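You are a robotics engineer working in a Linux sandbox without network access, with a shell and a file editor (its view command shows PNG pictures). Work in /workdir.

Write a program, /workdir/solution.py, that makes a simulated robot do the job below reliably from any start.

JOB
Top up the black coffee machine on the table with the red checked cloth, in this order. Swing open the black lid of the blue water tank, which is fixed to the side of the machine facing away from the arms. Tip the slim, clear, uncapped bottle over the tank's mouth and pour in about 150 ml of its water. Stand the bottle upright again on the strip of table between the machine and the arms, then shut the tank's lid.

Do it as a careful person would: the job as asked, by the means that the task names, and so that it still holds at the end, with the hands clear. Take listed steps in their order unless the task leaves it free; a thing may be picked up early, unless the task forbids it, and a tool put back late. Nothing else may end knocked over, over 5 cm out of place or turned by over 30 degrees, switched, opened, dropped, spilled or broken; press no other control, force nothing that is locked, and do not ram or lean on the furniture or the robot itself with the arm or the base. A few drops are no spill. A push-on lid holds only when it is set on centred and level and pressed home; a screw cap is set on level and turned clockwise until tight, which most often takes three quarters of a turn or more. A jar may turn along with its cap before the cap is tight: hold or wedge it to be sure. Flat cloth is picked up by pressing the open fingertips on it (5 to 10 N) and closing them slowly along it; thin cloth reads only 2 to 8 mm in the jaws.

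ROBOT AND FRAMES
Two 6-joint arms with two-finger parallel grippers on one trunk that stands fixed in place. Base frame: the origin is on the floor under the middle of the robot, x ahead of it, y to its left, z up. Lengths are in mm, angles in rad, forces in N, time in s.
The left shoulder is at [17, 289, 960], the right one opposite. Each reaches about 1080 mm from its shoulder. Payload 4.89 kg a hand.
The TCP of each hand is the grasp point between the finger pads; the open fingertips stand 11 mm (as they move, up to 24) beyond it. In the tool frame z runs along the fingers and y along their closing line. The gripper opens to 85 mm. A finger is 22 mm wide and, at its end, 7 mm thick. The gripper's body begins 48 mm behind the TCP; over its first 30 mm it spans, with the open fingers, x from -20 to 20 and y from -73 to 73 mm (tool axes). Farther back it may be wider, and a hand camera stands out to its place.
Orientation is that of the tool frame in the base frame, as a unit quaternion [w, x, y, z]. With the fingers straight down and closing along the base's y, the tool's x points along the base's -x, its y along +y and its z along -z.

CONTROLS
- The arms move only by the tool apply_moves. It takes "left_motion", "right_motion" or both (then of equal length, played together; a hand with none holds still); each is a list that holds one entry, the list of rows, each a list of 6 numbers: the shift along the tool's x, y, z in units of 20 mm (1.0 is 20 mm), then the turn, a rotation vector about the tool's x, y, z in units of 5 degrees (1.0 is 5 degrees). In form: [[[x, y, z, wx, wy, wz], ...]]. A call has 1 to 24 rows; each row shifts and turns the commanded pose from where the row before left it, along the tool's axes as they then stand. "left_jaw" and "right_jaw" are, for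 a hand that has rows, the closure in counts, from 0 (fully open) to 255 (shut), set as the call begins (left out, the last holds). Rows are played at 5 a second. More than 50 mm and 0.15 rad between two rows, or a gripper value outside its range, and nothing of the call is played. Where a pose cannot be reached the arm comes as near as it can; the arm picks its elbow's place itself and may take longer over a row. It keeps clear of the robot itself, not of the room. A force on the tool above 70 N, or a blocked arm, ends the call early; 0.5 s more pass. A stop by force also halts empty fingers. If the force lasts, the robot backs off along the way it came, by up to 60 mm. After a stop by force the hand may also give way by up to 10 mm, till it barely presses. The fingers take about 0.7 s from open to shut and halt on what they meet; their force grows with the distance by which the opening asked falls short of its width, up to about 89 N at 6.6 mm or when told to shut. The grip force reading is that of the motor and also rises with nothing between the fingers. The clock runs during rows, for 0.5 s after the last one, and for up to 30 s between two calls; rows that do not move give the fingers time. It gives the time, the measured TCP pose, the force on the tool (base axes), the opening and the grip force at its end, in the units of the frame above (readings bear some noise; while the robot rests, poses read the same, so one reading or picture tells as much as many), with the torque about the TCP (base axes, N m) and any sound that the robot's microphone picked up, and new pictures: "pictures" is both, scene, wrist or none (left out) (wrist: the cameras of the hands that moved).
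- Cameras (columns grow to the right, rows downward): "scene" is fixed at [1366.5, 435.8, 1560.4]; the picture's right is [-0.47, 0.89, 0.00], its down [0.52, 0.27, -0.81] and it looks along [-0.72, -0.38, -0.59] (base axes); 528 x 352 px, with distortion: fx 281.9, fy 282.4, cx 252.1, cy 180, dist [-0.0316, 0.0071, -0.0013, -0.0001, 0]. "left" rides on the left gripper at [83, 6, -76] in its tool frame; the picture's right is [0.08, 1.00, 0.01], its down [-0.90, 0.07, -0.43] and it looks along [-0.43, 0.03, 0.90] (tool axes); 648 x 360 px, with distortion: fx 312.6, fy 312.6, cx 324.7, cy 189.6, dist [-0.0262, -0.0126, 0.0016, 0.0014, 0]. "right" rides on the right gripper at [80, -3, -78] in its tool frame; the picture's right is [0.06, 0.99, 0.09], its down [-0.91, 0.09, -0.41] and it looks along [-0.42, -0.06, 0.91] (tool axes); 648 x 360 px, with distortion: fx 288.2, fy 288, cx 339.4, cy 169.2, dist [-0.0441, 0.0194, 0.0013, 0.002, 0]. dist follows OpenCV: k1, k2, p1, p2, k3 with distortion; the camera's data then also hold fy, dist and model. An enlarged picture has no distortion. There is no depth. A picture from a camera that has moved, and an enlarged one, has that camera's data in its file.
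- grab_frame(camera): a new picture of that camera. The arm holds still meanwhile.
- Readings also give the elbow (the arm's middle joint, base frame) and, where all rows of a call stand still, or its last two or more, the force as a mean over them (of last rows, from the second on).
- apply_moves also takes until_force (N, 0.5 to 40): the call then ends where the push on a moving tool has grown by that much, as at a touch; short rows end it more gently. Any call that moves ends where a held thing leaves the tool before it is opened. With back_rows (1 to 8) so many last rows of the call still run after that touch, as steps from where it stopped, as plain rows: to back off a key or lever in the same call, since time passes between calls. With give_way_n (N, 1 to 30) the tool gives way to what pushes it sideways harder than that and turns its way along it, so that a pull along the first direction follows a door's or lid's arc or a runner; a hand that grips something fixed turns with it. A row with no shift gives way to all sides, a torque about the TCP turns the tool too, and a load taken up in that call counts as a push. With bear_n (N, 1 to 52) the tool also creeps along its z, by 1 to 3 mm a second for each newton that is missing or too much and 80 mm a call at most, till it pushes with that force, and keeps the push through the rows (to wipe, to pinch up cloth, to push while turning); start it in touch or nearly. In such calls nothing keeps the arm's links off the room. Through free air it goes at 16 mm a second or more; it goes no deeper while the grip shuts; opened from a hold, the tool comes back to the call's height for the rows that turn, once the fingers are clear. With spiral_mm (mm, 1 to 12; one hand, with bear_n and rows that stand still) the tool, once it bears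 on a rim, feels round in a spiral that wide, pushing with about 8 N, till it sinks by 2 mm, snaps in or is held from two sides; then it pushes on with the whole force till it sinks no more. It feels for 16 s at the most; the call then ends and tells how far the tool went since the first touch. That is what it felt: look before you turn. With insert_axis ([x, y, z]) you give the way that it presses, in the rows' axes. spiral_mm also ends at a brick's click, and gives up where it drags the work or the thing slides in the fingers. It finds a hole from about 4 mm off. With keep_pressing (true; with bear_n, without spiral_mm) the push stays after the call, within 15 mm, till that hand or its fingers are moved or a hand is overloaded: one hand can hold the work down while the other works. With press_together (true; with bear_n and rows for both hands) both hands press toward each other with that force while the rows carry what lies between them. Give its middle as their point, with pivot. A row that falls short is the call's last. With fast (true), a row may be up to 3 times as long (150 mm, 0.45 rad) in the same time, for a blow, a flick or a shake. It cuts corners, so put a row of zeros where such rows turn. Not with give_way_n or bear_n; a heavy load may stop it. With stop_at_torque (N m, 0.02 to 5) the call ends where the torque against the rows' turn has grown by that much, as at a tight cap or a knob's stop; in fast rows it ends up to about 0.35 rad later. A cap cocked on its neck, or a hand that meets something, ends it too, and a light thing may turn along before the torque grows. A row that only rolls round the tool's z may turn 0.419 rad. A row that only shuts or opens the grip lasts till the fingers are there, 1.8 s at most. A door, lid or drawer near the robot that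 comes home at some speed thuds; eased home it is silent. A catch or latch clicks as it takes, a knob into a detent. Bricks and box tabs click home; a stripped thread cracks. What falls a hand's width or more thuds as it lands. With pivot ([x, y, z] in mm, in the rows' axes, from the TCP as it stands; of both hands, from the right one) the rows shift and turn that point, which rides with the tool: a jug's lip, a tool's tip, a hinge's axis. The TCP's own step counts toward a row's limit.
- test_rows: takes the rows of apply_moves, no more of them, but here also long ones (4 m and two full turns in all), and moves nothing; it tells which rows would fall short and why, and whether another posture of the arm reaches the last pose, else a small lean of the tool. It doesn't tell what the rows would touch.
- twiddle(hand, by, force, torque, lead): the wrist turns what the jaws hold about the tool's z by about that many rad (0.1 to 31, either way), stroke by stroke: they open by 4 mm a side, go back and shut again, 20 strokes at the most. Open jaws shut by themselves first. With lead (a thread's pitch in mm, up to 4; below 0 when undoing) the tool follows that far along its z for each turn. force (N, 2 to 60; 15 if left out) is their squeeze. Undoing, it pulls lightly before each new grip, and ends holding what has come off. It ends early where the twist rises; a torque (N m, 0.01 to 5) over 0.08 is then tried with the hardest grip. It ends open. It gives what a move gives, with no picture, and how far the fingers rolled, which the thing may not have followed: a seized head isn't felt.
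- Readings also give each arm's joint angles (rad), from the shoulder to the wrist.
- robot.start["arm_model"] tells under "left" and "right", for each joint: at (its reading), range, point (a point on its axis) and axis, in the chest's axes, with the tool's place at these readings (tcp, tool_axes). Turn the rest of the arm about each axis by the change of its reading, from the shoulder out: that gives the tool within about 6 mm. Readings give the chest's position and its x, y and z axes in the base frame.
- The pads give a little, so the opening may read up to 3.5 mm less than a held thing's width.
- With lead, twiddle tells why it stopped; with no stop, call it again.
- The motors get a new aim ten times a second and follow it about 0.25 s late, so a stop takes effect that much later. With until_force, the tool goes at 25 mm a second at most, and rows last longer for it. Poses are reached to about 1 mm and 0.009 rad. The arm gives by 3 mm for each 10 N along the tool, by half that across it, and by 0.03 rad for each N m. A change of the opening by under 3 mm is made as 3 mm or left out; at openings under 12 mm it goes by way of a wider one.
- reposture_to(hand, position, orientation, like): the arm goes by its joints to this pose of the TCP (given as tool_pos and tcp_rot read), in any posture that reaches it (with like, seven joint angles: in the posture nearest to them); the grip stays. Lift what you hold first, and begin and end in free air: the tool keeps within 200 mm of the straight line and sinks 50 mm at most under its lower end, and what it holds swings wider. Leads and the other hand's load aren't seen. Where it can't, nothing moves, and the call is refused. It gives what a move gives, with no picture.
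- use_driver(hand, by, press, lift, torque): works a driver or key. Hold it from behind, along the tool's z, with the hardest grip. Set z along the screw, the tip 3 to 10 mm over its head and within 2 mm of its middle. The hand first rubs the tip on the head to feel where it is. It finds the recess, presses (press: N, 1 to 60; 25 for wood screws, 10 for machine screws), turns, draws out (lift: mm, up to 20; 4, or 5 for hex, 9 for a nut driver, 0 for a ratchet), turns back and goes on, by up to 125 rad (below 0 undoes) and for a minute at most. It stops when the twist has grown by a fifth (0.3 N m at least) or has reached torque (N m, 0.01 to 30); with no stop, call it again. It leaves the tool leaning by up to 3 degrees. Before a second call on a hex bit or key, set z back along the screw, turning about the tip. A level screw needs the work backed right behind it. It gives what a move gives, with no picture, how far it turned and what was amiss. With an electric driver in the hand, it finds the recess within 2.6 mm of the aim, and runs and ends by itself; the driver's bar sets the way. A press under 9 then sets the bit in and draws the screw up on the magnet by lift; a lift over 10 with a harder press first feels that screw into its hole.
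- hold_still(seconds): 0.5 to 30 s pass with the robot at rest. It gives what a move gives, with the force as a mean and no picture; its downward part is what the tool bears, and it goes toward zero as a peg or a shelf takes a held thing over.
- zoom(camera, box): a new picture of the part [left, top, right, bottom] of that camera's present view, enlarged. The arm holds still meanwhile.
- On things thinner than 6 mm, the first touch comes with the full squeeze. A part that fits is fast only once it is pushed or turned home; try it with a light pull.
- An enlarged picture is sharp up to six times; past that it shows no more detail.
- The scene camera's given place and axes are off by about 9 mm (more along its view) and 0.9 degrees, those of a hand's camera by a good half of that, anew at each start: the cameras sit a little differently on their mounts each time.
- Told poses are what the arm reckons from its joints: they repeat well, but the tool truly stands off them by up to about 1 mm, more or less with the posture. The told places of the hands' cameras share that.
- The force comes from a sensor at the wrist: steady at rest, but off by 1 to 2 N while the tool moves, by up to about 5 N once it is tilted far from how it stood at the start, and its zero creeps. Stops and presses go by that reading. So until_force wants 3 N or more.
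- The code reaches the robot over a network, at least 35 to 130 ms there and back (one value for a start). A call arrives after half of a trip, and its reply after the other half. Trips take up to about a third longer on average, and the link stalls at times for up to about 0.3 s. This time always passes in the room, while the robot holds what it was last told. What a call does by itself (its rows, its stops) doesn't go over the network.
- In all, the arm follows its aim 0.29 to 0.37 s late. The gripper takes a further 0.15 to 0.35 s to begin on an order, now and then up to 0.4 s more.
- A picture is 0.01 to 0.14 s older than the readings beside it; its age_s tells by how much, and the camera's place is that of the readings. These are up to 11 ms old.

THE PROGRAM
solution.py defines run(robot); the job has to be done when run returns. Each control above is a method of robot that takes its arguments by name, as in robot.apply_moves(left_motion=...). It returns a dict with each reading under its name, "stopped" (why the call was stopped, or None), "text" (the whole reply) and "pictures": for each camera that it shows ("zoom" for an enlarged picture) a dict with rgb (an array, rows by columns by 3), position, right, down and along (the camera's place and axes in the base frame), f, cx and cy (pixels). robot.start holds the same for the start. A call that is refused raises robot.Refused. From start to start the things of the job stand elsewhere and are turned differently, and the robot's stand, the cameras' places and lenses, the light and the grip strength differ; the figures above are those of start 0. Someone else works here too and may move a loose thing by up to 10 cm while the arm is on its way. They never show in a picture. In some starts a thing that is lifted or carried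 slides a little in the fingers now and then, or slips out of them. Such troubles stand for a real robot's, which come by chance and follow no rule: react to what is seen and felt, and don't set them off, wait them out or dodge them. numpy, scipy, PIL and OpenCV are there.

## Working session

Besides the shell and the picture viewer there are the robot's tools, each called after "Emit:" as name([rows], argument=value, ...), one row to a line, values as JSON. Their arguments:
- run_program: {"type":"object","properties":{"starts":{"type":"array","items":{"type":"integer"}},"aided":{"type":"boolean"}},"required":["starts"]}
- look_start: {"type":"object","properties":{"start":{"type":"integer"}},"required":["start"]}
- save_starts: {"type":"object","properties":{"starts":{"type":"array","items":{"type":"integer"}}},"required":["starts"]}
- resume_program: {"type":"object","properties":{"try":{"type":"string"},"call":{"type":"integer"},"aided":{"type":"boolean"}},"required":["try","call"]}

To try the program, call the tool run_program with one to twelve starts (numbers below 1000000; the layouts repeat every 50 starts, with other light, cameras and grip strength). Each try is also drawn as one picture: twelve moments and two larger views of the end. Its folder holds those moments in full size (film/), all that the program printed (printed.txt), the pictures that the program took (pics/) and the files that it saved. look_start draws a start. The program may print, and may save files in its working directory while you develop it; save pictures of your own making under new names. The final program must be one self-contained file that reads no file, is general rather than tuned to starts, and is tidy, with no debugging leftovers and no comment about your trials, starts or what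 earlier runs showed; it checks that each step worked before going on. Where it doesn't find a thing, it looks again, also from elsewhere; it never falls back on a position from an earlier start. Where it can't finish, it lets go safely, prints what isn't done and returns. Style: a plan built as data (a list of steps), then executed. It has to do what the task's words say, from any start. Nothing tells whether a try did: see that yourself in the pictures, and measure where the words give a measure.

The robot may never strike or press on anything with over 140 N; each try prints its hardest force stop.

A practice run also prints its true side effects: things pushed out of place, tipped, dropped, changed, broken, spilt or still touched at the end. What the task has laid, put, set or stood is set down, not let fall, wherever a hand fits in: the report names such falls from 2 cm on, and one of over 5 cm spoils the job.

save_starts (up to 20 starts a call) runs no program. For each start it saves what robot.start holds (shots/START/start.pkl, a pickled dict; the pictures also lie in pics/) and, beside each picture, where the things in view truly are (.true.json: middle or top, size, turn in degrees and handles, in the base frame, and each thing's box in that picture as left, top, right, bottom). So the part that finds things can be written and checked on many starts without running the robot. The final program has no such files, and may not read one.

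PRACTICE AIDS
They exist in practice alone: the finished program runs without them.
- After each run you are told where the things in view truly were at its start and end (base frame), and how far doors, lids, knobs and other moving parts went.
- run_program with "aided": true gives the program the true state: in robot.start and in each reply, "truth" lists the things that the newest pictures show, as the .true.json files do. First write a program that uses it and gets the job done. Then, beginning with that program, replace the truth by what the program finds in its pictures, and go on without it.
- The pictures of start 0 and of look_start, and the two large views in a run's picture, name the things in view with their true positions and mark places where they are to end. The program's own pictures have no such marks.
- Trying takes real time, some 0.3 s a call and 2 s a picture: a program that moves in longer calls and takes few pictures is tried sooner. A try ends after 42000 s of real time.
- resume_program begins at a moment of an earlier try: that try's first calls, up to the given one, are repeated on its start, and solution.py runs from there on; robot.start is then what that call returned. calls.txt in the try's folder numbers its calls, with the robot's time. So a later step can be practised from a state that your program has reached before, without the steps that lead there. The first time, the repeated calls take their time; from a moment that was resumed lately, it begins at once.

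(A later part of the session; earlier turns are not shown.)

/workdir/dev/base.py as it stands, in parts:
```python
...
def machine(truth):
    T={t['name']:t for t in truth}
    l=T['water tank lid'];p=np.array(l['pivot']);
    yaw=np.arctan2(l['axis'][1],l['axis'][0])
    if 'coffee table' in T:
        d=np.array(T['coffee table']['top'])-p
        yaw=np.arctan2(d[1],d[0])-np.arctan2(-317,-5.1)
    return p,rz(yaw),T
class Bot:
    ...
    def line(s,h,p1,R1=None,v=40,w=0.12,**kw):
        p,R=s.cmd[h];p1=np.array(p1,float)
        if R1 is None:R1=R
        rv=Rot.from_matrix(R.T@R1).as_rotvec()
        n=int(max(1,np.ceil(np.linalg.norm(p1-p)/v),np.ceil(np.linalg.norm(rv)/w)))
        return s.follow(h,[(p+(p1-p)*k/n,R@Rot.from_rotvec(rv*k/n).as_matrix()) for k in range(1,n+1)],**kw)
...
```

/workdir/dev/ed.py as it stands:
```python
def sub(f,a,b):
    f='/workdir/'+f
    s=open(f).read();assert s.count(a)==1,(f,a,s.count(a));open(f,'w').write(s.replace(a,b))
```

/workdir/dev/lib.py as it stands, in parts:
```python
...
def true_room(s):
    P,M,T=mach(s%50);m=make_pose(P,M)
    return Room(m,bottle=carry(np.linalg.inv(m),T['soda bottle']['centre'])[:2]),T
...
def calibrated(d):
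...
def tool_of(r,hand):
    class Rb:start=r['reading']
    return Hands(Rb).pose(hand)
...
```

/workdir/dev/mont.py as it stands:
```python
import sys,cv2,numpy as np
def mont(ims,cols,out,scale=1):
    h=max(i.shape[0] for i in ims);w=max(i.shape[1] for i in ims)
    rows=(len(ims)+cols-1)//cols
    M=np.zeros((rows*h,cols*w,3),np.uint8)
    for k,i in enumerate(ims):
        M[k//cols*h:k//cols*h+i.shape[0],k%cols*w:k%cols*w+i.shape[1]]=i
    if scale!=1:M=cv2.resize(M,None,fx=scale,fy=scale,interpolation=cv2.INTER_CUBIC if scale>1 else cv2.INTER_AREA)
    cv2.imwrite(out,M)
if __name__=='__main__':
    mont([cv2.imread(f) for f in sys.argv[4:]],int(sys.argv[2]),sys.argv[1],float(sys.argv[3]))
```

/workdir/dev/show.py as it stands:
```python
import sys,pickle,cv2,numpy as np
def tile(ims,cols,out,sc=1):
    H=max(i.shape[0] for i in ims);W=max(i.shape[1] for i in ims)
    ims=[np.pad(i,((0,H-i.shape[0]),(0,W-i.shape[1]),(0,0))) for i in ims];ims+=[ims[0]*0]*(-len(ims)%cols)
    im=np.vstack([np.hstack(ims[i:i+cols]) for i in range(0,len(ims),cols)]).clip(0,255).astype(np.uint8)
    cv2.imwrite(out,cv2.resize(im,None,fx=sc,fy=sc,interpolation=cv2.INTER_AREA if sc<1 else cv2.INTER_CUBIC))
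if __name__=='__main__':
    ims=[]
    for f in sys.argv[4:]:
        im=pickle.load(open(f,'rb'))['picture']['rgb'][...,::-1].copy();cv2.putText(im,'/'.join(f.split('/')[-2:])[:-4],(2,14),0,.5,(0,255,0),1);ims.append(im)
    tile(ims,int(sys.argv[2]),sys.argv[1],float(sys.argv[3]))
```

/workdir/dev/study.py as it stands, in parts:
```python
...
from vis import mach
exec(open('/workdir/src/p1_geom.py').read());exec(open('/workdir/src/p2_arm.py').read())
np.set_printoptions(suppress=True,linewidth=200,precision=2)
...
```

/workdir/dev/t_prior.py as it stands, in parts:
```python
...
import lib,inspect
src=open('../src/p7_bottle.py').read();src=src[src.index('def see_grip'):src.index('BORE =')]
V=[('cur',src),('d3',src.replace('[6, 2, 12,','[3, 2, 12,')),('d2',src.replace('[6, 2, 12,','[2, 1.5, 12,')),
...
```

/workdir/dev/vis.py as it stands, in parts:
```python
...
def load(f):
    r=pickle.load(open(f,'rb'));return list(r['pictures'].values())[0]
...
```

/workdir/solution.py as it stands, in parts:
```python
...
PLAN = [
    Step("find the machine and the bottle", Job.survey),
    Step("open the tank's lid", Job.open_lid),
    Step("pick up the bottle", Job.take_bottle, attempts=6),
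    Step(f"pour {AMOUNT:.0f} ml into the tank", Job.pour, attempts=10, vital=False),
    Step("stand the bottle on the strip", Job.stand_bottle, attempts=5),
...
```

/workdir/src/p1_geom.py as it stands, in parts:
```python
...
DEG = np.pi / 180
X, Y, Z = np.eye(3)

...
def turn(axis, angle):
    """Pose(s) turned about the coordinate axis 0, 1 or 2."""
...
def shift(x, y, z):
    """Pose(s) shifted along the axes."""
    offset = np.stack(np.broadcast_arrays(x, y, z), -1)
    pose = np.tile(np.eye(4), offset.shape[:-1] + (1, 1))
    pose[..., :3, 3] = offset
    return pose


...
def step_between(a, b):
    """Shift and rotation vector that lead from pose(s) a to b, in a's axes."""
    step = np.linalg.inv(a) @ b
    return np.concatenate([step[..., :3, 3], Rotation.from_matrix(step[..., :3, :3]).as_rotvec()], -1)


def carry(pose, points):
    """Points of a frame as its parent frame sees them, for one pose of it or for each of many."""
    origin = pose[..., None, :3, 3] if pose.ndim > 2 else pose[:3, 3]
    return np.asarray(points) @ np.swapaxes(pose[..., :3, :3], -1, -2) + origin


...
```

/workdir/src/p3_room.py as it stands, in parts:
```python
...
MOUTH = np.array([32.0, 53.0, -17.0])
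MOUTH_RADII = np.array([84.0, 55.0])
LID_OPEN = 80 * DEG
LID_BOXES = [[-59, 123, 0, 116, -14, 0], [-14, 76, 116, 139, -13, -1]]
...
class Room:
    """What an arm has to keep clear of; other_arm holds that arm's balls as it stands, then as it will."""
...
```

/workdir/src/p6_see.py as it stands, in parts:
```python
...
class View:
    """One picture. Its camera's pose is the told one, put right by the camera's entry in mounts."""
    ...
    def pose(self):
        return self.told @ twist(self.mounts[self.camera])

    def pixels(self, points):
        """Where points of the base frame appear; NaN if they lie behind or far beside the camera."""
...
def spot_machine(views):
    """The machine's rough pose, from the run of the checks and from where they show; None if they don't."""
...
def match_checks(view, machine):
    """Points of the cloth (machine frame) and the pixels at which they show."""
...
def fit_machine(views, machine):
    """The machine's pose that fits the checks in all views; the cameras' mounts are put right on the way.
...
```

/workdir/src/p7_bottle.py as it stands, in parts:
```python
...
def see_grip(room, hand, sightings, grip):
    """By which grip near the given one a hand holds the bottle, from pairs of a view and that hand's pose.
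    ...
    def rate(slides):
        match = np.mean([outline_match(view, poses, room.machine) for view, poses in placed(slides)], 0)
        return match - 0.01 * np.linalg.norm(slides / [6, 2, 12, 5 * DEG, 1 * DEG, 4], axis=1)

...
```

```bash
cd /workdir/dev && export OMP_NUM_THREADS=1 OPENBLAS_NUM_THREADS=1 && python - <<'E'
from ed import sub
sub('src/p7_bottle.py','[6, 2, 12,','[2.3, 1.5, 12,')
sub('src/p1_geom.py','X, Y, Z = np.eye(3)','Z = np.array([0.0, 0.0, 1.0])')
sub('src/p3_room.py','MOUTH_RADII = np.array([84.0, 55.0])\n','')
E
cat > t_prior2.py <<'E'
from lib import *
for d in sys.argv[1:]:
    R,m,mo=calibrated(d);A=[r for r in R if r['tag']=='gauge'];g=A[0]['grip0']
    for k in range(0,len(A),6):
        G=A[k:k+6];S=[(View(r['camera'],r['picture'],mo),tool_of(r,r['hand'])) for r in G];r=G[-1];b=r['truth']['soda bottle']
        err=lambda g:carry(np.linalg.inv(S[-1][1]@np.linalg.inv(g)),b['centre'])-[0,0,97.5]
        me,g,P=see_grip(Room(m),r['hand'],S,g);print(d,err(r['grip0']),err(g),'%.2f'%me,flush=True)
E
python t_prior2.py 019_start225 020_start301 > /tmp/p1.txt & python t_prior2.py 025_start423 025_start405 > /tmp/p2.txt; wait; cat /tmp/p1.txt /tmp/p2.txt
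rm ../runs/025*/g2.pk; (python g2.py 025_start{314,328,420,425,401,413} &  python g2.py 025_start{422,426,416,411,405,423}; wait)
```

```text
019_start225 [ 1.57 -0.23 -2.48] [ 0.97 -0.45 -1.07] 0.42
019_start225 [ 1.33  0.52 -2.59] [ 0.82  0.42 -1.2 ] 0.40
019_start225 [-2.34 -0.25 -8.48] [-0.2   0.69 -1.34] 0.37
019_start225 [ -8.5    0.   -13.21] [-3.38  0.2  -4.44] 0.36
020_start301 [  3.99  -0.46 -19.54] [ 2.68 -1.73 -3.27] 0.30
020_start301 [  5.37  -0.12 -20.26] [ 3.44 -1.4  -1.04] 0.31
020_start301 [  4.29  -0.64 -19.73] [ 1.12 -1.63 -1.38] 0.32
020_start301 [  3.12  -0.38 -19.33] [-0.43 -0.66 -1.45] 0.30
025_start423 [ 0.75  0.04 -4.32] [ 0.87 -0.71  0.66] 0.30
025_start423 [ 0.13  0.25 -4.7 ] [-0.77 -2.42 -0.58] 0.33
025_start423 [ 0.03 -0.05 -5.03] [-1.4  -3.33 -1.41] 0.34
025_start423 [ 0.22  0.35 -4.65] [-1.5  -3.06 -1.1 ] 0.35
025_start405 [-0.72 -0.16 -1.97] [-2.12 -0.72 -2.06] 0.32
025_start405 [-0.67  0.1  -1.51] [-2.9  -0.55 -2.03] 0.32
025_start405 [-0.84 -0.58 -1.54] [-3.55 -1.46 -1.86] 0.32
025_start405 [-0.87 -0.78 -1.62] [-3.2  -1.65 -1.86] 0.31
422 b -8 =146 me0.39 S251(11) | 255 m20 | 201 m15 | 138 m12 | 109 m11 S116(13)
314 b -3 =154 me0.28 S223( 4) | 222 m13 | 154 m10 |  92 m10 |  69 m 9 S 80( 8)
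426 b -5 =147 me0.41 S225(14) | 230 m19 | 170 m 3!! |  95 m 5 |  72 m 7 S 50(20)
328 b -5 =151 me0.30 S225( 8) | 229 m15 | 159 m12 |  96 m15 |  78 m12 S 75( 8)
420 b  2 =152 me0.41 S231(12) | 229 m20 | 146 m 9 |  92 m 9 |  76 m10 S 82(11)
416 b -2 =149 me0.29 S244(10) | 247 m22 | 161 m10 | 106 m12 | 111 m31 |  98 m20 S103( 7)
425 b -1 =148 me0.38 S210( 9) | 219 m23 | 147 m18 |  88 m18 |  71 m16 S 61( 7)
411 b -4 =150 me0.29 S235(12) | 231 m30 | 157 m21 |  94 m15 |  81 m15 S107(18)
401 b  3 =150 me0.36 S276(15) | 276 m20 | 216 m12 | 156 m20 | 126 m19 S123(11)
405 b -1 =162 me0.31 S205(11) | 205 m21 | 121 m13 |  69 m15 |  43 m12 S 61(13)
413 b -4 =145 me0.28 S233(11) | 223 m18 | 234 m23 | 178 m11 | 118 m10 |  81 m11 S 70(12)
423 b -8 =159 me0.31 S229(15) | 231 m22 | 161 m15 |  95 m15 |  73 m13 S 50(15)
```

```bash
cd /workdir && cat src/p*.py > solution.py && python -c "
import solution;print(solution.PLAN[0].name)" && rm -rf __pycache__ src_bak4 && cp -r src src_bak4 && grep -n "truth\|pickle\|open(" solution.py
```

```text
find the machine and the bottle
```

Emit:
run_program(starts=[30,31,32,33,34,35,36,37,38,39])

```text
start 30: the program ran to its end; ended at 446 s after 312 calls; force stops 0; side effects: none; picture: runs/026_start30/film.png
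truly, at the start (base frame, mm): water tank lid middle [920.0, 135.0, 1070.0], turned to -0.0 degrees (shut 0.0, open 80.0); soda bottle middle [693.0, -219.0, 827.0], turned -45.0 degrees; coffee machine water tank middle [920.0, 130.0, 933.0], turned -93.0 degrees; coffee table top [863.0, -237.0, 730.0], turned 177.0 degrees
truly, at the end (base frame, mm): water tank lid middle [920.0, 135.0, 1070.0], turned to 0.0 degrees (shut 0.0, open 80.0); soda bottle middle [692.0, -226.0, 827.0], turned -44.0 degrees; coffee machine water tank middle [920.0, 130.0, 933.0], turned -93.0 degrees; coffee table top [863.0, -237.0, 730.0], turned 177.0 degrees
truly, parts that move: water tank lid turns from 0 (shut) to 80 (open) degrees: -0 at the start, -0 to 80 on the way, 0 at the end; capsule flap turns from 0 (shut) to 85 (open) degrees: -0 at the start, -0 to -0 on the way, -0 at the end; small coffee button slides from 0 (shut) to 4 (open) mm: -0 at the start, -0 to -0 on the way, -0 at the end; large coffee button slides from 0 (shut) to 4 (open) mm: -0 at the start, -0 to -0 on the way, -0 at the end; hot water button slides from 0 (shut) to 4 (open) mm: -0 at the start, -0 to -0 on the way, -0 at the end; coffee machine power switch turns from 0 (shut) to 90 (open) degrees: 90 at the start, 90 to 90 on the way, 90 at the end; used capsule drawer slides from 0 (shut) to 100 (open) mm: 0 at the start, 0 to 0 on the way, 0 at the end
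Poured 147 ml.
The job is done.

start 31: the program ran to its end; ended at 427 s after 280 calls; force stops 0; side effects: none; picture: runs/026_start31/film.png
truly, at the start (base frame, mm): water tank lid middle [780.0, -90.0, 1076.0], turned to 12.2 degrees (shut 0.0, open 80.0); soda bottle middle [464.0, 105.0, 820.0], turned 12.0 degrees; coffee machine water tank middle [775.0, -89.0, 926.0], turned 172.0 degrees; coffee table top [413.0, -1.0, 723.0], turned 82.0 degrees; wooden stirrer middle [538.0, -89.0, 1156.0], turned -98.0 degrees; sugar sachet middle [537.0, -82.0, 1151.0], turned -95.0 degrees; sugar sachet middle [535.0, -93.0, 1139.0], turned -96.0 degrees; sugar sachet middle [536.0, -85.0, 1145.0], turned -99.0 degrees; wooden stirrer middle [549.0, -91.0, 1156.0], turned -98.0 degrees; sugar sachet middle [536.0, -90.0, 1133.0], turned -94.0 degrees; paper cup middle [567.0, 13.0, 1134.0], turned 45.0 degrees; sugar sachet middle [536.0, -87.0, 1128.0], turned -95.0 degrees; sugar sachet middle [535.0, -95.0, 1122.0], turned -97.0 degrees; sugar sachet middle [534.0, -101.0, 1116.0], turned -98.0 degrees; wooden stirrer middle [561.0, -93.0, 1156.0], turned -98.0 degrees; wooden stirrer middle [573.0, -94.0, 1156.0], turned -98.0 degrees
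truly, at the end (base frame, mm): water tank lid middle [780.0, -90.0, 1063.0], turned to 0.0 degrees (shut 0.0, open 80.0); soda bottle middle [423.0, 82.0, 820.0], turned 1.0 degrees; coffee machine water tank middle [775.0, -89.0, 926.0], turned 172.0 degrees; coffee table top [413.0, -1.0, 723.0], turned 82.0 degrees
truly, parts that move: water tank lid turns from 0 (shut) to 80 (open) degrees: 12.2 at the start, 0 to 80 on the way, 0 at the end; coffee machine power switch turns from 0 (shut) to 90 (open) degrees: 90 at the start, 90 to 90 on the way, 90 at the end; capsule flap turns from 0 (shut) to 85 (open) degrees: -0 at the start, -0 to -0 on the way, -0 at the end; small coffee button slides from 0 (shut) to 4 (open) mm: -0 at the start, -0 to -0 on the way, -0 at the end; large coffee button slides from 0 (shut) to 4 (open) mm: -0 at the start, -0 to -0 on the way, -0 at the end; hot water button slides from 0 (shut) to 4 (open) mm: -0 at the start, -0 to -0 on the way, -0 at the end; used capsule drawer slides from 0 (shut) to 100 (open) mm: 0 at the start, 0 to 0 on the way, 0 at the end
Poured 148 ml.
The job is done.

start 32: the program ran to its end; ended at 402 s after 282 calls; force stops 0; side effects: none; picture: runs/026_start32/film.png
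truly, at the start (base frame, mm): water tank lid middle [737.0, -82.0, 1070.0], turned to 9.5 degrees (shut 0.0, open 80.0); soda bottle middle [414.0, 185.0, 818.0], turned -179.0 degrees; coffee machine water tank middle [731.0, -81.0, 923.0], turned 173.0 degrees; coffee table top [368.0, -1.0, 720.0], turned 83.0 degrees; wooden stirrer middle [494.0, -87.0, 1153.0], turned -96.0 degrees; sugar sachet middle [493.0, -79.0, 1149.0], turned -93.0 degrees; sugar sachet middle [492.0, -82.0, 1143.0], turned -98.0 degrees; wooden stirrer middle [506.0, -88.0, 1153.0], turned -97.0 degrees; sugar sachet middle [492.0, -90.0, 1137.0], turned -95.0 degrees; sugar sachet middle [492.0, -87.0, 1131.0], turned -93.0 degrees; wooden stirrer middle [518.0, -89.0, 1153.0], turned -97.0 degrees; sugar sachet middle [492.0, -84.0, 1125.0], turned -93.0 degrees; sugar sachet middle [491.0, -92.0, 1119.0], turned -96.0 degrees; sugar sachet middle [491.0, -98.0, 1113.0], turned -97.0 degrees; wooden stirrer middle [530.0, -91.0, 1153.0], turned -97.0 degrees; sugar sachet middle [531.0, -99.0, 1149.0], turned -100.0 degrees
truly, at the end (base frame, mm): water tank lid middle [736.0, -82.0, 1061.0], turned to 0.0 degrees (shut 0.0, open 80.0); soda bottle middle [391.0, 190.0, 818.0], turned 175.0 degrees; coffee machine water tank middle [731.0, -81.0, 923.0], turned 173.0 degrees; coffee table top [368.0, -1.0, 720.0], turned 83.0 degrees
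truly, parts that move: water tank lid turns from 0 (shut) to 80 (open) degrees: 9.5 at the start, 0 to 80 on the way, 0 at the end; small coffee button slides from 0 (shut) to 4 (open) mm: -0 at the start, -0 to -0 on the way, -0 at the end; coffee machine power switch turns from 0 (shut) to 90 (open) degrees: 90 at the start, 90 to 90 on the way, 90 at the end; capsule flap turns from 0 (shut) to 85 (open) degrees: -0 at the start, -0 to -0 on the way, -0 at the end; large coffee button slides from 0 (shut) to 4 (open) mm: -0 at the start, -0 to -0 on the way, -0 at the end; hot water button slides from 0 (shut) to 4 (open) mm: -0 at the start, -0 to -0 on the way, -0 at the end; used capsule drawer slides from 0 (shut) to 100 (open) mm: 0 at the start, 0 to 0 on the way, 0 at the end
Poured 150 ml.
The job is done.

start 33: the program ran to its end; ended at 424 s after 283 calls; force stops 0; side effects: none; picture: runs/026_start33/film.png
truly, at the start (base frame, mm): water tank lid middle [704.0, -81.0, 1060.0], turned to -0.0 degrees (shut 0.0, open 80.0); soda bottle middle [405.0, 130.0, 817.0], turned -58.0 degrees; coffee machine water tank middle [699.0, -80.0, 922.0], turned 173.0 degrees; coffee table top [336.0, 0.0, 719.0], turned 83.0 degrees; wooden stirrer middle [462.0, -86.0, 1152.0], turned -96.0 degrees; wooden stirrer middle [474.0, -87.0, 1152.0], turned -97.0 degrees; wooden stirrer middle [486.0, -88.0, 1152.0], turned -97.0 degrees; sugar sachet middle [499.0, -98.0, 1148.0], turned -100.0 degrees; sugar sachet middle [459.0, -89.0, 1136.0], turned -95.0 degrees; sugar sachet middle [461.0, -78.0, 1148.0], turned -93.0 degrees; sugar sachet middle [460.0, -81.0, 1142.0], turned -98.0 degrees; wooden stirrer middle [498.0,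 -90.0, 1152.0], turned -96.0 degrees; sugar sachet middle [460.0, -86.0, 1130.0], turned -93.0 degrees; sugar sachet middle [459.0, -91.0, 1118.0], turned -96.0 degrees; sugar sachet middle [459.0, -97.0, 1112.0], turned -97.0 degrees; sugar sachet middle [460.0, -83.0, 1124.0], turned -93.0 degrees
truly, at the end (base frame, mm): water tank lid middle [704.0, -81.0, 1060.0], turned to -0.0 degrees (shut 0.0, open 80.0); soda bottle middle [344.0, 87.0, 817.0], turned -76.0 degrees; coffee machine water tank middle [699.0, -80.0, 922.0], turned 173.0 degrees
truly, parts that move: water tank lid turns from 0 (shut) to 80 (open) degrees: -0 at the start, -0 to 80 on the way, -0 at the end; small coffee button slides from 0 (shut) to 4 (open) mm: -0 at the start, -0 to -0 on the way, -0 at the end; coffee machine power switch turns from 0 (shut) to 90 (open) degrees: 90 at the start, 90 to 90 on the way, 90 at the end; capsule flap turns from 0 (shut) to 85 (open) degrees: -0 at the start, -0 to -0 on the way, -0 at the end; large coffee button slides from 0 (shut) to 4 (open) mm: -0 at the start, -0 to -0 on the way, -0 at the end; hot water button slides from 0 (shut) to 4 (open) mm: -0 at the start, -0 to -0 on the way, -0 at the end; used capsule drawer slides from 0 (shut) to 100 (open) mm: 0 at the start, 0 to 0 on the way, 0 at the end
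Poured 157 ml.
The job is done.

start 34: the program ran to its end; ended at 420 s after 299 calls; force stops 0; side effects: none; picture: runs/026_start34/film.png
truly, at the start (base frame, mm): water tank lid middle [677.0, -112.0, 1064.0], turned to 12.7 degrees (shut 0.0, open 80.0); soda bottle middle [403.0, 148.0, 808.0], turned 62.0 degrees; coffee machine water tank middle [672.0, -111.0, 914.0], turned 171.0 degrees; coffee table top [312.0, -17.0, 711.0], turned 81.0 degrees; paper cup middle [465.0, -6.0, 1122.0], turned 44.0 degrees; paper cup middle [569.0, -22.0, 1225.0], turned 44.0 degrees; wooden stirrer middle [434.0, -107.0, 1144.0], turned -99.0 degrees; wooden stirrer middle [446.0, -109.0, 1144.0], turned -99.0 degrees; sugar sachet middle [433.0, -100.0, 1139.0], turned -96.0 degrees; paper cup middle [569.0, -22.0, 1191.0], turned 44.0 degrees; sugar sachet middle [433.0, -103.0, 1133.0], turned -100.0 degrees; wooden stirrer middle [458.0, -111.0, 1144.0], turned -99.0 degrees; sugar sachet middle [432.0, -111.0, 1127.0], turned -97.0 degrees; wooden stirrer middle [470.0, -113.0, 1144.0], turned -99.0 degrees; sugar sachet middle [471.0, -121.0, 1139.0], turned -102.0 degrees; sugar sachet middle [432.0, -108.0, 1121.0], turned -95.0 degrees
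truly, at the end (base frame, mm): water tank lid middle [677.0, -112.0, 1051.0], turned to -0.0 degrees (shut 0.0, open 80.0); soda bottle middle [321.0, 78.0, 808.0], turned 37.0 degrees; coffee machine water tank middle [672.0, -111.0, 914.0], turned 171.0 degrees; coffee table top [312.0, -17.0, 711.0], turned 81.0 degrees; sugar sachet middle [471.0, -121.0, 1139.0], turned -102.0 degrees
truly, parts that move: water tank lid turns from 0 (shut) to 80 (open) degrees: 12.7 at the start, -0 to 80 on the way, -0 at the end; capsule flap turns from 0 (shut) to 85 (open) degrees: -0 at the start, -0 to -0 on the way, -0 at the end; small coffee button slides from 0 (shut) to 4 (open) mm: -0 at the start, -0 to -0 on the way, -0 at the end; large coffee button slides from 0 (shut) to 4 (open) mm: -0 at the start, -0 to -0 on the way, -0 at the end; hot water button slides from 0 (shut) to 4 (open) mm: -0 at the start, -0 to -0 on the way, -0 at the end; coffee machine power switch turns from 0 (shut) to 90 (open) degrees: 90 at the start, 90 to 90 on the way, 90 at the end; used capsule drawer slides from 0 (shut) to 100 (open) mm: 0 at the start, 0 to 0 on the way, 0 at the end
Poured 149 ml.
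The job is done.

start 35: the program ran to its end; ended at 544 s after 353 calls; force stops 0; side effects: none; picture: runs/026_start35/film.png
truly, at the start (base frame, mm): water tank lid middle [730.0, -26.0, 1066.0], turned to -0.0 degrees (shut 0.0, open 80.0); soda bottle middle [412.0, 137.0, 823.0], turned 30.0 degrees; coffee machine water tank middle [725.0, -26.0, 929.0], turned 178.0 degrees; coffee table top [357.0, 24.0, 726.0], turned 88.0 degrees; wooden stirrer middle [489.0, -51.0, 1159.0], turned -92.0 degrees; sugar sachet middle [487.0, -44.0, 1154.0], turned -89.0 degrees; sugar sachet middle [487.0, -47.0, 1148.0], turned -93.0 degrees; wooden stirrer middle [501.0, -51.0, 1159.0], turned -92.0 degrees; sugar sachet middle [487.0, -55.0, 1142.0], turned -90.0 degrees; sugar sachet middle [487.0, -51.0, 1136.0], turned -88.0 degrees; wooden stirrer middle [513.0, -51.0, 1159.0], turned -92.0 degrees; sugar sachet middle [487.0, -48.0, 1130.0], turned -89.0 degrees; sugar sachet middle [487.0, -56.0, 1125.0], turned -91.0 degrees; sugar sachet middle [487.0, -62.0, 1119.0], turned -92.0 degrees; wooden stirrer middle [525.0, -52.0, 1159.0], turned -92.0 degrees; sugar sachet middle [527.0, -60.0, 1154.0], turned -95.0 degrees
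truly, at the end (base frame, mm): water tank lid middle [730.0, -26.0, 1066.0], turned to -0.0 degrees (shut 0.0, open 80.0); soda bottle middle [363.0, 124.0, 823.0], turned 4.0 degrees; coffee machine water tank middle [725.0, -26.0, 929.0], turned 178.0 degrees
truly, parts that move: water tank lid turns from 0 (shut) to 80 (open) degrees: -0 at the start, -0 to 80 on the way, -0 at the end; capsule flap turns from 0 (shut) to 85 (open) degrees: -0 at the start, -0 to -0 on the way, -0 at the end; small coffee button slides from 0 (shut) to 4 (open) mm: -0 at the start, -0 to -0 on the way, -0 at the end; large coffee button slides from 0 (shut) to 4 (open) mm: -0 at the start, -0 to -0 on the way, -0 at the end; hot water button slides from 0 (shut) to 4 (open) mm: -0 at the start, -0 to -0 on the way, -0 at the end; coffee machine power switch turns from 0 (shut) to 90 (open) degrees: 90 at the start, 90 to 90 on the way, 90 at the end; used capsule drawer slides from 0 (shut) to 100 (open) mm: 0 at the start, 0 to 0 on the way, 0 at the end
Could not find the machine and the bottle: the views disagree on the machine's place.
Poured 149 ml.
The job is done.

start 36: the program ran to its end; ended at 409 s after 281 calls; force stops 0; side effects: none; picture: runs/026_start36/film.png
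truly, at the start (base frame, mm): water tank lid middle [757.0, -71.0, 1066.0], turned to -0.0 degrees (shut 0.0, open 80.0); soda bottle middle [405.0, 139.0, 823.0], turned 86.0 degrees; coffee machine water tank middle [752.0, -71.0, 929.0], turned 176.0 degrees; coffee table top [385.0, -7.0, 726.0], turned 86.0 degrees; wooden stirrer middle [515.0, -87.0, 1159.0], turned -94.0 degrees; sugar sachet middle [513.0, -79.0, 1155.0], turned -91.0 degrees; sugar sachet middle [513.0, -82.0, 1149.0], turned -95.0 degrees; sugar sachet middle [513.0, -91.0, 1143.0], turned -92.0 degrees; wooden stirrer middle [527.0, -87.0, 1159.0], turned -94.0 degrees; sugar sachet middle [513.0, -87.0, 1137.0], turned -91.0 degrees; sugar sachet middle [513.0, -84.0, 1131.0], turned -91.0 degrees; wooden stirrer middle [539.0, -88.0, 1159.0], turned -94.0 degrees; sugar sachet middle [512.0, -92.0, 1125.0], turned -94.0 degrees; sugar sachet middle [512.0, -98.0, 1119.0], turned -94.0 degrees; wooden stirrer middle [551.0, -89.0, 1159.0], turned -94.0 degrees; sugar sachet middle [552.0, -97.0, 1155.0], turned -97.0 degrees
truly, at the end (base frame, mm): water tank lid middle [757.0, -71.0, 1066.0], turned to 0.0 degrees (shut 0.0, open 80.0); soda bottle middle [393.0, 136.0, 823.0], turned 86.0 degrees; coffee machine water tank middle [752.0, -71.0, 929.0], turned 176.0 degrees; coffee table top [385.0, -7.0, 726.0], turned 86.0 degrees
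truly, parts that move: water tank lid turns from 0 (shut) to 80 (open) degrees: -0 at the start, -0 to 80 on the way, 0 at the end; small coffee button slides from 0 (shut) to 4 (open) mm: -0 at the start, -0 to -0 on the way, -0 at the end; capsule flap turns from 0 (shut) to 85 (open) degrees: -0 at the start, -0 to -0 on the way, -0 at the end; large coffee button slides from 0 (shut) to 4 (open) mm: -0 at the start, -0 to -0 on the way, -0 at the end; hot water button slides from 0 (shut) to 4 (open) mm: -0 at the start, -0 to -0 on the way, -0 at the end; coffee machine power switch turns from 0 (shut) to 90 (open) degrees: 90 at the start, 90 to 90 on the way, 90 at the end; used capsule drawer slides from 0 (shut) to 100 (open) mm: 0 at the start, 0 to 0 on the way, 0 at the end
Poured 154 ml.
The job is done.

start 37: the program ran to its end; ended at 411 s after 270 calls; force stops 0; side effects: none; picture: runs/026_start37/film.png
truly, at the start (base frame, mm): water tank lid middle [753.0, -148.0, 1068.0], turned to -0.0 degrees (shut 0.0, open 80.0); soda bottle middle [413.0, 104.0, 825.0], turned -40.0 degrees; coffee machine water tank middle [748.0, -148.0, 931.0], turned 172.0 degrees; coffee table top [386.0, -61.0, 728.0], turned 82.0 degrees; paper cup middle [540.0, -47.0, 1139.0], turned 45.0 degrees; wooden stirrer middle [511.0, -149.0, 1161.0], turned -97.0 degrees; sugar sachet middle [510.0, -142.0, 1156.0], turned -94.0 degrees; sugar sachet middle [509.0, -144.0, 1150.0], turned -99.0 degrees; wooden stirrer middle [522.0, -150.0, 1161.0], turned -98.0 degrees; sugar sachet middle [508.0, -153.0, 1144.0], turned -96.0 degrees; sugar sachet middle [509.0, -149.0, 1138.0], turned -94.0 degrees; wooden stirrer middle [534.0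, -152.0, 1161.0], turned -98.0 degrees; sugar sachet middle [509.0, -146.0, 1132.0], turned -94.0 degrees; sugar sachet middle [508.0, -154.0, 1127.0], turned -97.0 degrees; wooden stirrer middle [546.0, -154.0, 1161.0], turned -98.0 degrees; sugar sachet middle [507.0, -160.0, 1121.0], turned -98.0 degrees
truly, at the end (base frame, mm): water tank lid middle [753.0, -148.0, 1068.0], turned to 0.0 degrees (shut 0.0, open 80.0); soda bottle middle [409.0, 108.0, 825.0], turned -57.0 degrees; coffee machine water tank middle [748.0, -148.0, 931.0], turned 172.0 degrees; coffee table top [386.0, -61.0, 728.0], turned 82.0 degrees; wooden stirrer middle [511.0, -149.0, 1161.0], turned -97.0 degrees; sugar sachet middle [547.0, -162.0, 1156.0], turned -101.0 degrees; wooden stirrer middle [522.0, -150.0, 1161.0], turned -98.0 degrees; wooden stirrer middle [534.0, -152.0, 1161.0], turned -98.0 degrees; sugar sachet middle [507.0, -160.0, 1121.0], turned -98.0 degrees; wooden stirrer middle [546.0, -154.0, 1161.0], turned -98.0 degrees; sugar sachet middle [510.0, -142.0, 1156.0], turned -94.0 degrees; sugar sachet middle [547.0, -165.0, 1115.0], turned -98.0 degrees; sugar sachet middle [549.0, -147.0, 1150.0], turned -101.0 degrees; sugar sachet middle [508.0, -154.0, 1103.0], turned -100.0 degrees; sugar sachet middle [547.0, -164.0, 1109.0], turned -97.0 degrees; clear food tub middle [528.0, -151.0, 1119.0], turned -98.0 degrees
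truly, parts that move: water tank lid turns from 0 (shut) to 80 (open) degrees: -0 at the start, -0 to 80 on the way, 0 at the end; small coffee button slides from 0 (shut) to 4 (open) mm: -0 at the start, -0 to -0 on the way, -0 at the end; capsule flap turns from 0 (shut) to 85 (open) degrees: -0 at the start, -0 to -0 on the way, -0 at the end; large coffee button slides from 0 (shut) to 4 (open) mm: -0 at the start, -0 to -0 on the way, -0 at the end; hot water button slides from 0 (shut) to 4 (open) mm: -0 at the start, -0 to -0 on the way, -0 at the end; coffee machine power switch turns from 0 (shut) to 90 (open) degrees: 90 at the start, 90 to 90 on the way, 90 at the end; used capsule drawer slides from 0 (shut) to 100 (open) mm: 0 at the start, 0 to 0 on the way, 0 at the end
Poured 145 ml.
The job is done.

start 38: the program ran to its end; ended at 428 s after 304 calls; force stops 0; side effects: none; picture: runs/026_start38/film.png
truly, at the start (base frame, mm): water tank lid middle [700.0, -34.0, 1086.0], turned to 15.8 degrees (shut 0.0, open 80.0); soda bottle middle [347.0, 226.0, 827.0], turned -24.0 degrees; coffee machine water tank middle [695.0, -34.0, 932.0], turned 177.0 degrees; coffee table top [328.0, 23.0, 729.0], turned 87.0 degrees; wooden stirrer middle [459.0, -55.0, 1162.0], turned -93.0 degrees; sugar sachet middle [457.0, -48.0, 1158.0], turned -90.0 degrees; wooden stirrer middle [471.0, -55.0, 1162.0], turned -93.0 degrees; sugar sachet middle [457.0, -50.0, 1152.0], turned -94.0 degrees; sugar sachet middle [457.0, -59.0, 1146.0], turned -91.0 degrees; wooden stirrer middle [483.0, -56.0, 1162.0], turned -93.0 degrees; sugar sachet middle [457.0, -55.0, 1140.0], turned -89.0 degrees; wooden stirrer middle [495.0,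 -56.0, 1162.0], turned -93.0 degrees; sugar sachet middle [496.0, -65.0, 1158.0], turned -96.0 degrees; sugar sachet middle [457.0, -52.0, 1134.0], turned -90.0 degrees; sugar sachet middle [457.0, -60.0, 1128.0], turned -92.0 degrees; sugar sachet middle [456.0, -66.0, 1122.0], turned -93.0 degrees
truly, at the end (base frame, mm): water tank lid middle [701.0, -34.0, 1070.0], turned to -0.0 degrees (shut 0.0, open 80.0); soda bottle middle [338.0, 213.0, 827.0], turned -21.0 degrees; coffee machine water tank middle [695.0, -34.0, 932.0], turned 177.0 degrees; coffee table top [328.0, 23.0, 729.0], turned 87.0 degrees
truly, parts that move: water tank lid turns from 0 (shut) to 80 (open) degrees: 15.8 at the start, -0 to 80 on the way, -0 at the end; capsule flap turns from 0 (shut) to 85 (open) degrees: -0 at the start, -0 to -0 on the way, -0 at the end; small coffee button slides from 0 (shut) to 4 (open) mm: -0 at the start, -0 to -0 on the way, -0 at the end; large coffee button slides from 0 (shut) to 4 (open) mm: -0 at the start, -0 to -0 on the way, -0 at the end; hot water button slides from 0 (shut) to 4 (open) mm: -0 at the start, -0 to -0 on the way, -0 at the end; coffee machine power switch turns from 0 (shut) to 90 (open) degrees: 90 at the start, 90 to 90 on the way, 90 at the end; used capsule drawer slides from 0 (shut) to 100 (open) mm: 0 at the start, 0 to 0 on the way, 0 at the end
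Poured 150 ml.
The job is done.

start 39: the program ran to its end; ended at 477 s after 313 calls; force stops 0; side effects: none; picture: runs/026_start39/film.png
truly, at the start (base frame, mm): water tank lid middle [793.0, -191.0, 1066.0], turned to -0.0 degrees (shut 0.0, open 80.0); soda bottle middle [523.0, 99.0, 823.0], turned -96.0 degrees; coffee machine water tank middle [788.0, -189.0, 929.0], turned 167.0 degrees; coffee table top [435.0, -71.0, 726.0], turned 77.0 degrees; wooden stirrer middle [551.0, -169.0, 1159.0], turned -103.0 degrees; sugar sachet middle [551.0, -162.0, 1154.0], turned -100.0 degrees; sugar sachet middle [550.0, -165.0, 1148.0], turned -104.0 degrees; wooden stirrer middle [563.0, -172.0, 1159.0], turned -103.0 degrees; sugar sachet middle [549.0, -173.0, 1142.0], turned -101.0 degrees; sugar sachet middle [549.0, -169.0, 1136.0], turned -99.0 degrees; paper cup middle [589.0, -70.0, 1137.0], turned 40.0 degrees; wooden stirrer middle [575.0, -175.0, 1159.0], turned -103.0 degrees; sugar sachet middle [550.0, -167.0, 1130.0], turned -100.0 degrees; sugar sachet middle [548.0, -174.0, 1125.0], turned -102.0 degrees; sugar sachet middle [547.0, -180.0, 1119.0], turned -103.0 degrees; wooden stirrer middle [586.0, -177.0, 1159.0], turned -103.0 degrees
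truly, at the end (base frame, mm): water tank lid middle [793.0, -191.0, 1066.0], turned to -0.0 degrees (shut 0.0, open 80.0); soda bottle middle [474.0, 112.0, 823.0], turned -70.0 degrees; coffee machine water tank middle [788.0, -189.0, 929.0], turned 167.0 degrees; coffee table top [435.0, -71.0, 726.0], turned 77.0 degrees; wooden stirrer middle [551.0, -169.0, 1159.0], turned -103.0 degrees; wooden stirrer middle [563.0, -172.0, 1159.0], turned -103.0 degrees; wooden stirrer middle [575.0, -175.0, 1159.0], turned -103.0 degrees; sugar sachet middle [551.0, -162.0, 1154.0], turned -100.0 degrees; wooden stirrer middle [586.0, -177.0, 1159.0], turned -103.0 degrees; sugar sachet middle [590.0, -171.0, 1148.0], turned -106.0 degrees; sugar sachet middle [590.0, -172.0, 1136.0], turned -100.0 degrees; clear food tub middle [569.0, -173.0, 1117.0], turned -103.0 degrees
truly, parts that move: water tank lid turns from 0 (shut) to 80 (open) degrees: -0 at the start, -0 to 80 on the way, -0 at the end; small coffee button slides from 0 (shut) to 4 (open) mm: -0 at the start, -0 to -0 on the way, -0 at the end; coffee machine power switch turns from 0 (shut) to 90 (open) degrees: 90 at the start, 90 to 90 on the way, 90 at the end; large coffee button slides from 0 (shut) to 4 (open) mm: -0 at the start, -0 to -0 on the way, -0 at the end; used capsule drawer slides from 0 (shut) to 100 (open) mm: 0 at the start, 0 to 0 on the way, 0 at the end; capsule flap turns from 0 (shut) to 85 (open) degrees: -0 at the start, -0 to -0 on the way, -0 at the end; hot water button slides from 0 (shut) to 4 (open) mm: -0 at the start, -0 to -0 on the way, -0 at the end
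Poured 148 ml.
The job is done.
```

```bash
cd /workdir && ls runs/026_start35/pics | grep png | tr '\n' ' '; cat runs/026_start35/pics/008_left.json; echo; cat runs/026_start35/pics/006_scene.json; echo; head -20 runs/026_start35/calls.txt | cut -c1-160; cat dev/vis.py | head -30
```

```text
000_left.png 000_right.png 000_scene.png 002_left.png 004_right.png 006_scene.png 008_left.png 010_right.png 018_left.png 025_left.png 034_left.png 046_left.png 056_right.png 062_right.png 072_right.png 077_right.png 080_scene.png 082_left.png 084_right.png 094_left.png 101_left.png 106_left.png 113_left.png 122_right.png 127_right.png 134_right.png 143_right.png 208_left.png 212_left.png 216_left.png 221_left.png 241_left.png 243_zoom.png 248_left.png 250_zoom.png 254_left.png 256_zoom.png 265_left.png 267_zoom.png 271_left.png 273_zoom.png 277_left.png 279_zoom.png 288_left.png 290_zoom.png 294_left.png 296_zoom.png 300_left.png 302_zoom.png 311_left.png 313_zoom.png 317_left.png 319_zoom.png 323_left.png 325_zoom.png 350_left.png {"position": [277.6, 153.9, 1393.1], "right": [-0.0236, 0.9996, -0.0174], "down": [0.8767, 0.0289, 0.4803], "along": [0.4807, -0.0039, -0.8769], "f": 291.7, "cx": 308.1, "cy": 173.2, "fy": 292.2, "dist": [-0.0597, 0.0113, -0.0, 0.0008, 0], "model": "radial", "age_s": 0.014}
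{"position": [404.9, 751.8, 1623.9], "right": [-0.995, -0.1001, 0.0], "down": [-0.0633, 0.6295, -0.7744], "along": [0.0775, -0.7705, -0.6327], "f": 281.8, "cx": 254.7, "cy": 172.2, "fy": 281.5, "dist": [-0.0308, 0.0059, 0.0001, -0.0007, 0], "model": "radial", "age_s": 0.046}
1 1.1 s hold_still
2 1.1 s grab_frame
3 2.3 s hold_still
4 2.4 s grab_frame
5 3.5 s hold_still
6 3.6 s grab_frame
7 4.7 s hold_still
8 4.8 s grab_frame
9 5.9 s hold_still
10 6.0 s grab_frame
11 9.6 s test_rows
12 13.2 s apply_moves
13 13.6 s test_rows
14 18.2 s apply_moves
15 19.2 s hold_still
16 19.3 s grab_frame
17 20.2 s test_rows
18 25.1 s apply_moves
19 25.2 s test_rows
20 28.8 s apply_moves
import sys;sys.path.insert(0,'/workdir/dev')
from base import *
from summ2 import truth
from mont import mont
def mach(s):
    T=truth(s);return machine([v[0] for v in T.values()])
def load(f):
    r=pickle.load(open(f,'rb'));return list(r['pictures'].values())[0]
def rect(c,o,u,v,ur,vr,res=1,grid=None):
    us=np.arange(ur[0],ur[1],res);vs=np.arange(vr[1],vr[0],-res)
    U,V=np.meshgrid(us,vs);P=np.array(o)+U[...,None]*np.array(u)+V[...,None]*np.array(v)
    px=project(c,P.reshape(-1,3)).reshape(*U.shape,2).astype(np.float32)
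    im=cv2.remap(np.ascontiguousarray(c['rgb'][...,::-1]),px[...,0],px[...,1],cv2.INTER_CUBIC)
    if grid:
        ov=im.copy()
        for g in np.arange(np.ceil(ur[0]/grid)*grid,ur[1],grid):
            x=int(round((g-ur[0])/res));cv2.line(ov,(x,0),(x,im.shape[0]),(0,255,255),1);cv2.putText(im,'%d'%g,(x+2,12),0,.4,(0,255,0),1)
        for g in np.arange(np.ceil(vr[0]/grid)*grid,vr[1],grid):
            y=int(round((vr[1]-g)/res));cv2.line(ov,(0,y),(im.shape[1],y),(0,255,255),1);cv2.putText(im,'%d'%g,(2,y-2),0,.4,(0,255,0),1)
        im=cv2.addWeighted(im,.75,ov,.25,0)
    return im
```

View /workdir/runs/026_start35/film.png

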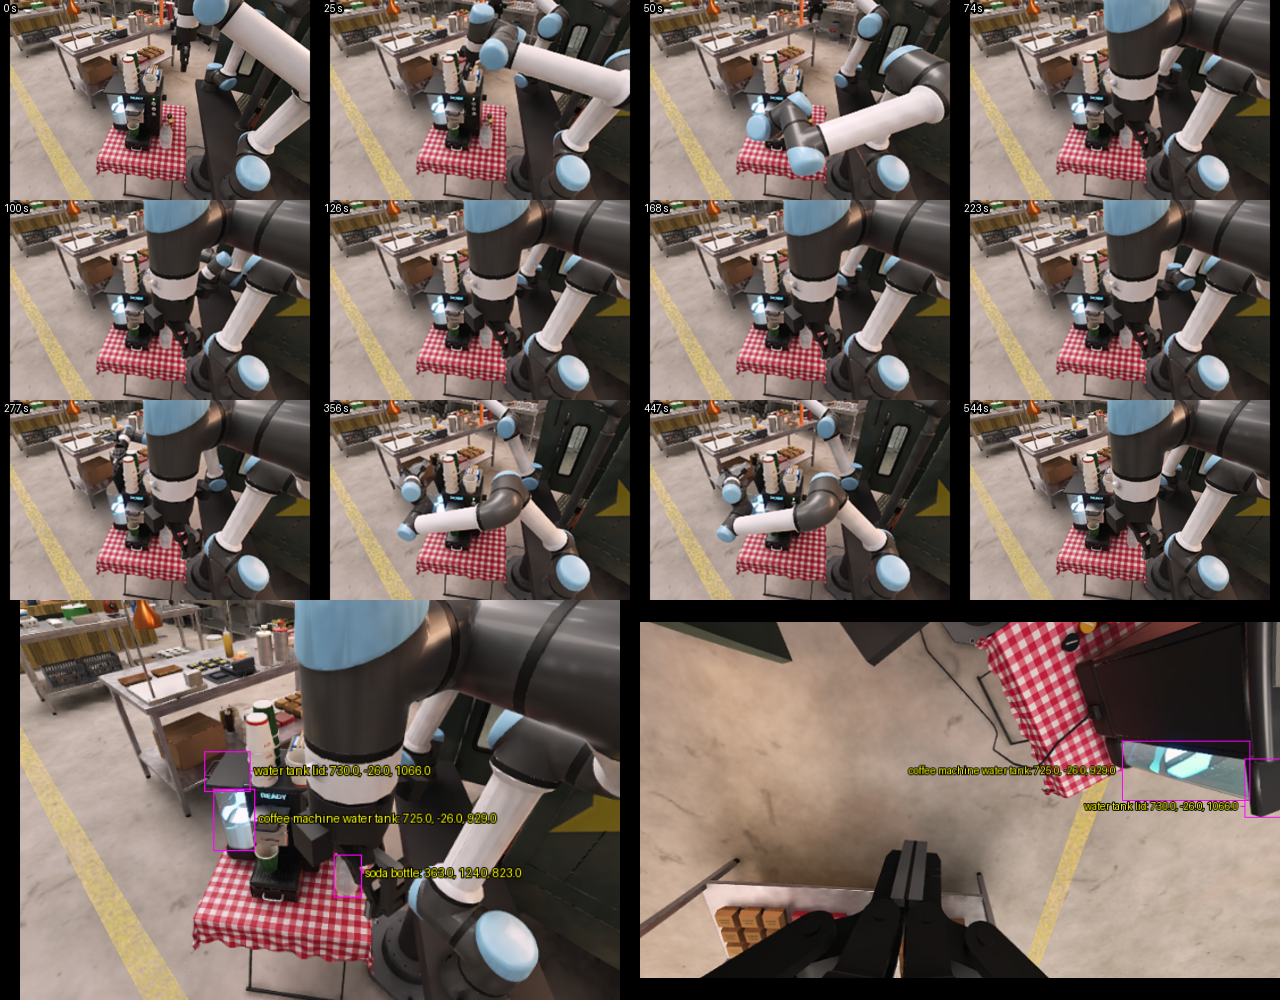

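```bash
cd /workdir/dev && export OMP_NUM_THREADS=1 OPENBLAS_NUM_THREADS=1 && cat > plain.py <<'E'
from lib import *
import json,os,re
from PIL import Image
def pics(d):
    out=[]
    for f in sorted(glob.glob(f'/workdir/runs/{d}/pics/*.png')):
        n,c=os.path.basename(f)[:-4].split('_');p=json.load(open(f[:-3]+'json'));p['rgb']=np.array(Image.open(f).convert('RGB'));out.append((int(n),c,p))
    return [x for x in out if x[0]>=6]
def true_machine(table,yaw):
    return shift(*table)@turn(2,(yaw+180)*DEG)@shift(2,125,347.5)
E
cat > t35.py <<'E'
from plain import *
P=pics('026_start35')
room,T=true_room(16);print(carry(np.linalg.inv(room.machine),T['coffee table top']['centre']) if 'centre' in T['coffee table top'] else T['coffee table top'],np.arctan2(room.machine[1,0],room.machine[0,0])/DEG)
M=true_machine([357,24,726],88)
for S in P[:11],P[11:22]:
    mo={c:np.zeros(6) for c in('scene','left','right')};V=[View(c,p,mo) for n,c,p in S]
    m=spot_machine(V[:3]);print('spot',step_between(M,m))
    for k in 3,7,11:
        m,w=fit_machine(V[:k],m);print(k,step_between(M,m),w)
    print(mo)
    for _ in range(6):print('again',step_between(M,spot_machine(V)))
E
python t35.py
```

```text
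Traceback (most recent call last):
  File "/workdir/dev/t35.py", line 3, in <module>
    room,T=true_room(16);print(carry(np.linalg.inv(room.machine),T['coffee table top']['centre']) if 'centre' in T['coffee table top'] else T['coffee table top'],np.arctan2(room.machine[1,0],room.machine[0,0])/DEG)
                                                                                                                 ~^^^^^^^^^^^^^^^^^^^^
KeyError: 'coffee table top'
```

```bash
cd /workdir/dev && export OMP_NUM_THREADS=1 OPENBLAS_NUM_THREADS=1 && sed -i '/^room,T=/d' t35.py && python t35.py
```

```text
spot [  6.76 188.35  12.22   0.     0.    -0.  ]
3 [  1.73 191.87  -1.23   0.     0.     0.  ] 0.11369501005183362
7 [  1.44 196.11 -24.23   0.     0.     0.01] 4.065927605439899
11 [  3.08 191.48  -1.16   0.     0.    -0.  ] 13.858773740691223
{'scene': array([-4.29, -3.34, -0.19, -0.01, -0.01,  0.01]), 'left': array([ 0.35,  4.43, -0.73,  0.  , -0.  ,  0.01]), 'right': array([ 5.77, -4.4 , 10.88,  0.01,  0.01,  0.01])}
again [  0.76 191.82  -2.58   0.     0.    -0.01]
again [  3.94 189.65  -2.58   0.     0.    -0.01]
again [  5.07 191.93  -2.58   0.     0.    -0.01]
again [  0.32 190.44  -2.58   0.     0.    -0.01]
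again [  1.15 190.81  -2.58   0.     0.    -0.01]
again [  0.7  193.12  -2.58   0.     0.    -0.01]
spot [-12.04 180.65  17.94   0.     0.     0.  ]
3 [  0.44 191.52  -0.21   0.     0.     0.  ] 0.1413439022552391
7 [  3.22 192.41  -0.83   0.     0.    -0.  ] 0.33879044839422723
11 [  2.96 191.57  -0.35   0.     0.    -0.  ] 0.45737310168458045
{'scene': array([-3.24, -5.84, -0.48, -0.01, -0.01,  0.01]), 'left': array([-0.57,  4.6 , -2.41,  0.  , -0.  ,  0.01]), 'right': array([ 4.28, -4.  , 10.68,  0.01,  0.01,  0.  ])}
again [  4.98 188.91  -2.6    0.     0.    -0.  ]
again [ -4.66 185.48  -2.6    0.     0.    -0.  ]
again [ -3.13 185.28  -2.6    0.     0.    -0.  ]
again [ -1.44 183.88  -2.6    0.     0.    -0.  ]
again [ -3.23 183.54  -2.6    0.     0.    -0.  ]
again [ -5.51 185.05  -2.6    0.     0.    -0.  ]
```

```bash
cd /workdir/dev && export OMP_NUM_THREADS=1 OPENBLAS_NUM_THREADS=1 && sed -i 's/shift(2,125,347.5)/shift(5,317,347.5)/' plain.py && cat > t35.py <<'E'
from plain import *
P=pics('026_start35')
M=true_machine([357,24,726],88)
mo={c:np.zeros(6) for c in('scene','left','right')};V=[View(c,p,mo) for n,c,p in P[:22]]
m,w=fit_machine(V[11:14],M);m,w=fit_machine(V[11:],m);print(step_between(M,m))
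ims=[]
for (n,c,p),v in zip(P,V):
    pt,px=match_checks(v,m);miss=v.pixels(carry(m,pt))-px
    print(n,c,len(pt),np.median(miss,0) if len(pt) else '',p['age_s'],carry(np.linalg.inv(m),v.pose[:3,3]))
    im=v.rgb[...,::-1].astype(np.uint8).copy()
    for a,b in zip(px,px+miss):cv2.line(im,tuple(a.round().astype(int)),tuple(b.round().astype(int)),(0,255,0),2)
    ims.append(im)
tile(ims[1:7],2,'/tmp/a.png')
E
python t35.py
```

```text
[-0.04 -0.43 -0.35  0.    0.   -0.  ]
6 scene 234 [-0.03 -0.02] 0.046 [-730.8  -291.3   555.57]
8 left 210 [ 0.45 -0.29] 0.014 [-131.22 -397.7   324.28]
10 right 250 [-0.   0.4] 0.039 [ 141.68 -376.07  284.93]
18 left 237 [0.16 0.6 ] 0.036 [ 199.42 -326.1   227.09]
25 left 186 [-0.44 -0.27] 0.028 [-370.33 -224.01  157.48]
34 left 167 [13.77 -1.25] 0.037 [-617.74 -135.25   82.37]
46 left 178 [0.31 0.22] 0.024 [ 187.39 -456.82   -6.29]
56 right 241 [0.18 0.3 ] 0.039 [ 436.78 -373.71   43.05]
62 right 231 [ 0.18 -0.31] 0.025 [ 539.95 -237.17   42.47]
72 right 238 [-0.44 -0.02] 0.02 [ 221.69 -265.15  308.09]
77 right 213 [-0.13 -0.12] 0.036 [ 137.81 -450.55   -4.49]
80 scene 147 [ 0. -0.] 0.027 [-730.8  -291.3   555.57]
82 left 65 [-0.01 -0.13] 0.019 [-458.85 -352.41  331.92]
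84 right 214 [-0.14 -0.13] 0.034 [ 137.81 -450.55   -4.49]
94 left 205 [-0.22 -0.13] 0.025 [-481.89 -240.83  165.88]
101 left 196 [0.25 0.25] 0.025 [-520.31 -155.42  196.91]
106 left 208 [0.44 0.03] 0.032 [-301.28 -280.32  289.48]
113 left 245 [-0.34 -0.04] 0.045 [ 140.83 -289.91  375.15]
122 right 240 [0.25 0.06] 0.019 [ 157.5  -283.14  342.23]
127 right 187 [-0.11  0.4 ] 0.038 [ 344.42 -279.06  -69.24]
134 right 211 [ 0.33 -0.17] 0.036 [ 475.62 -180.41   23.45]
143 right 219 [-0.43  0.03] 0.021 [ 231.21 -214.73  310.27]
```

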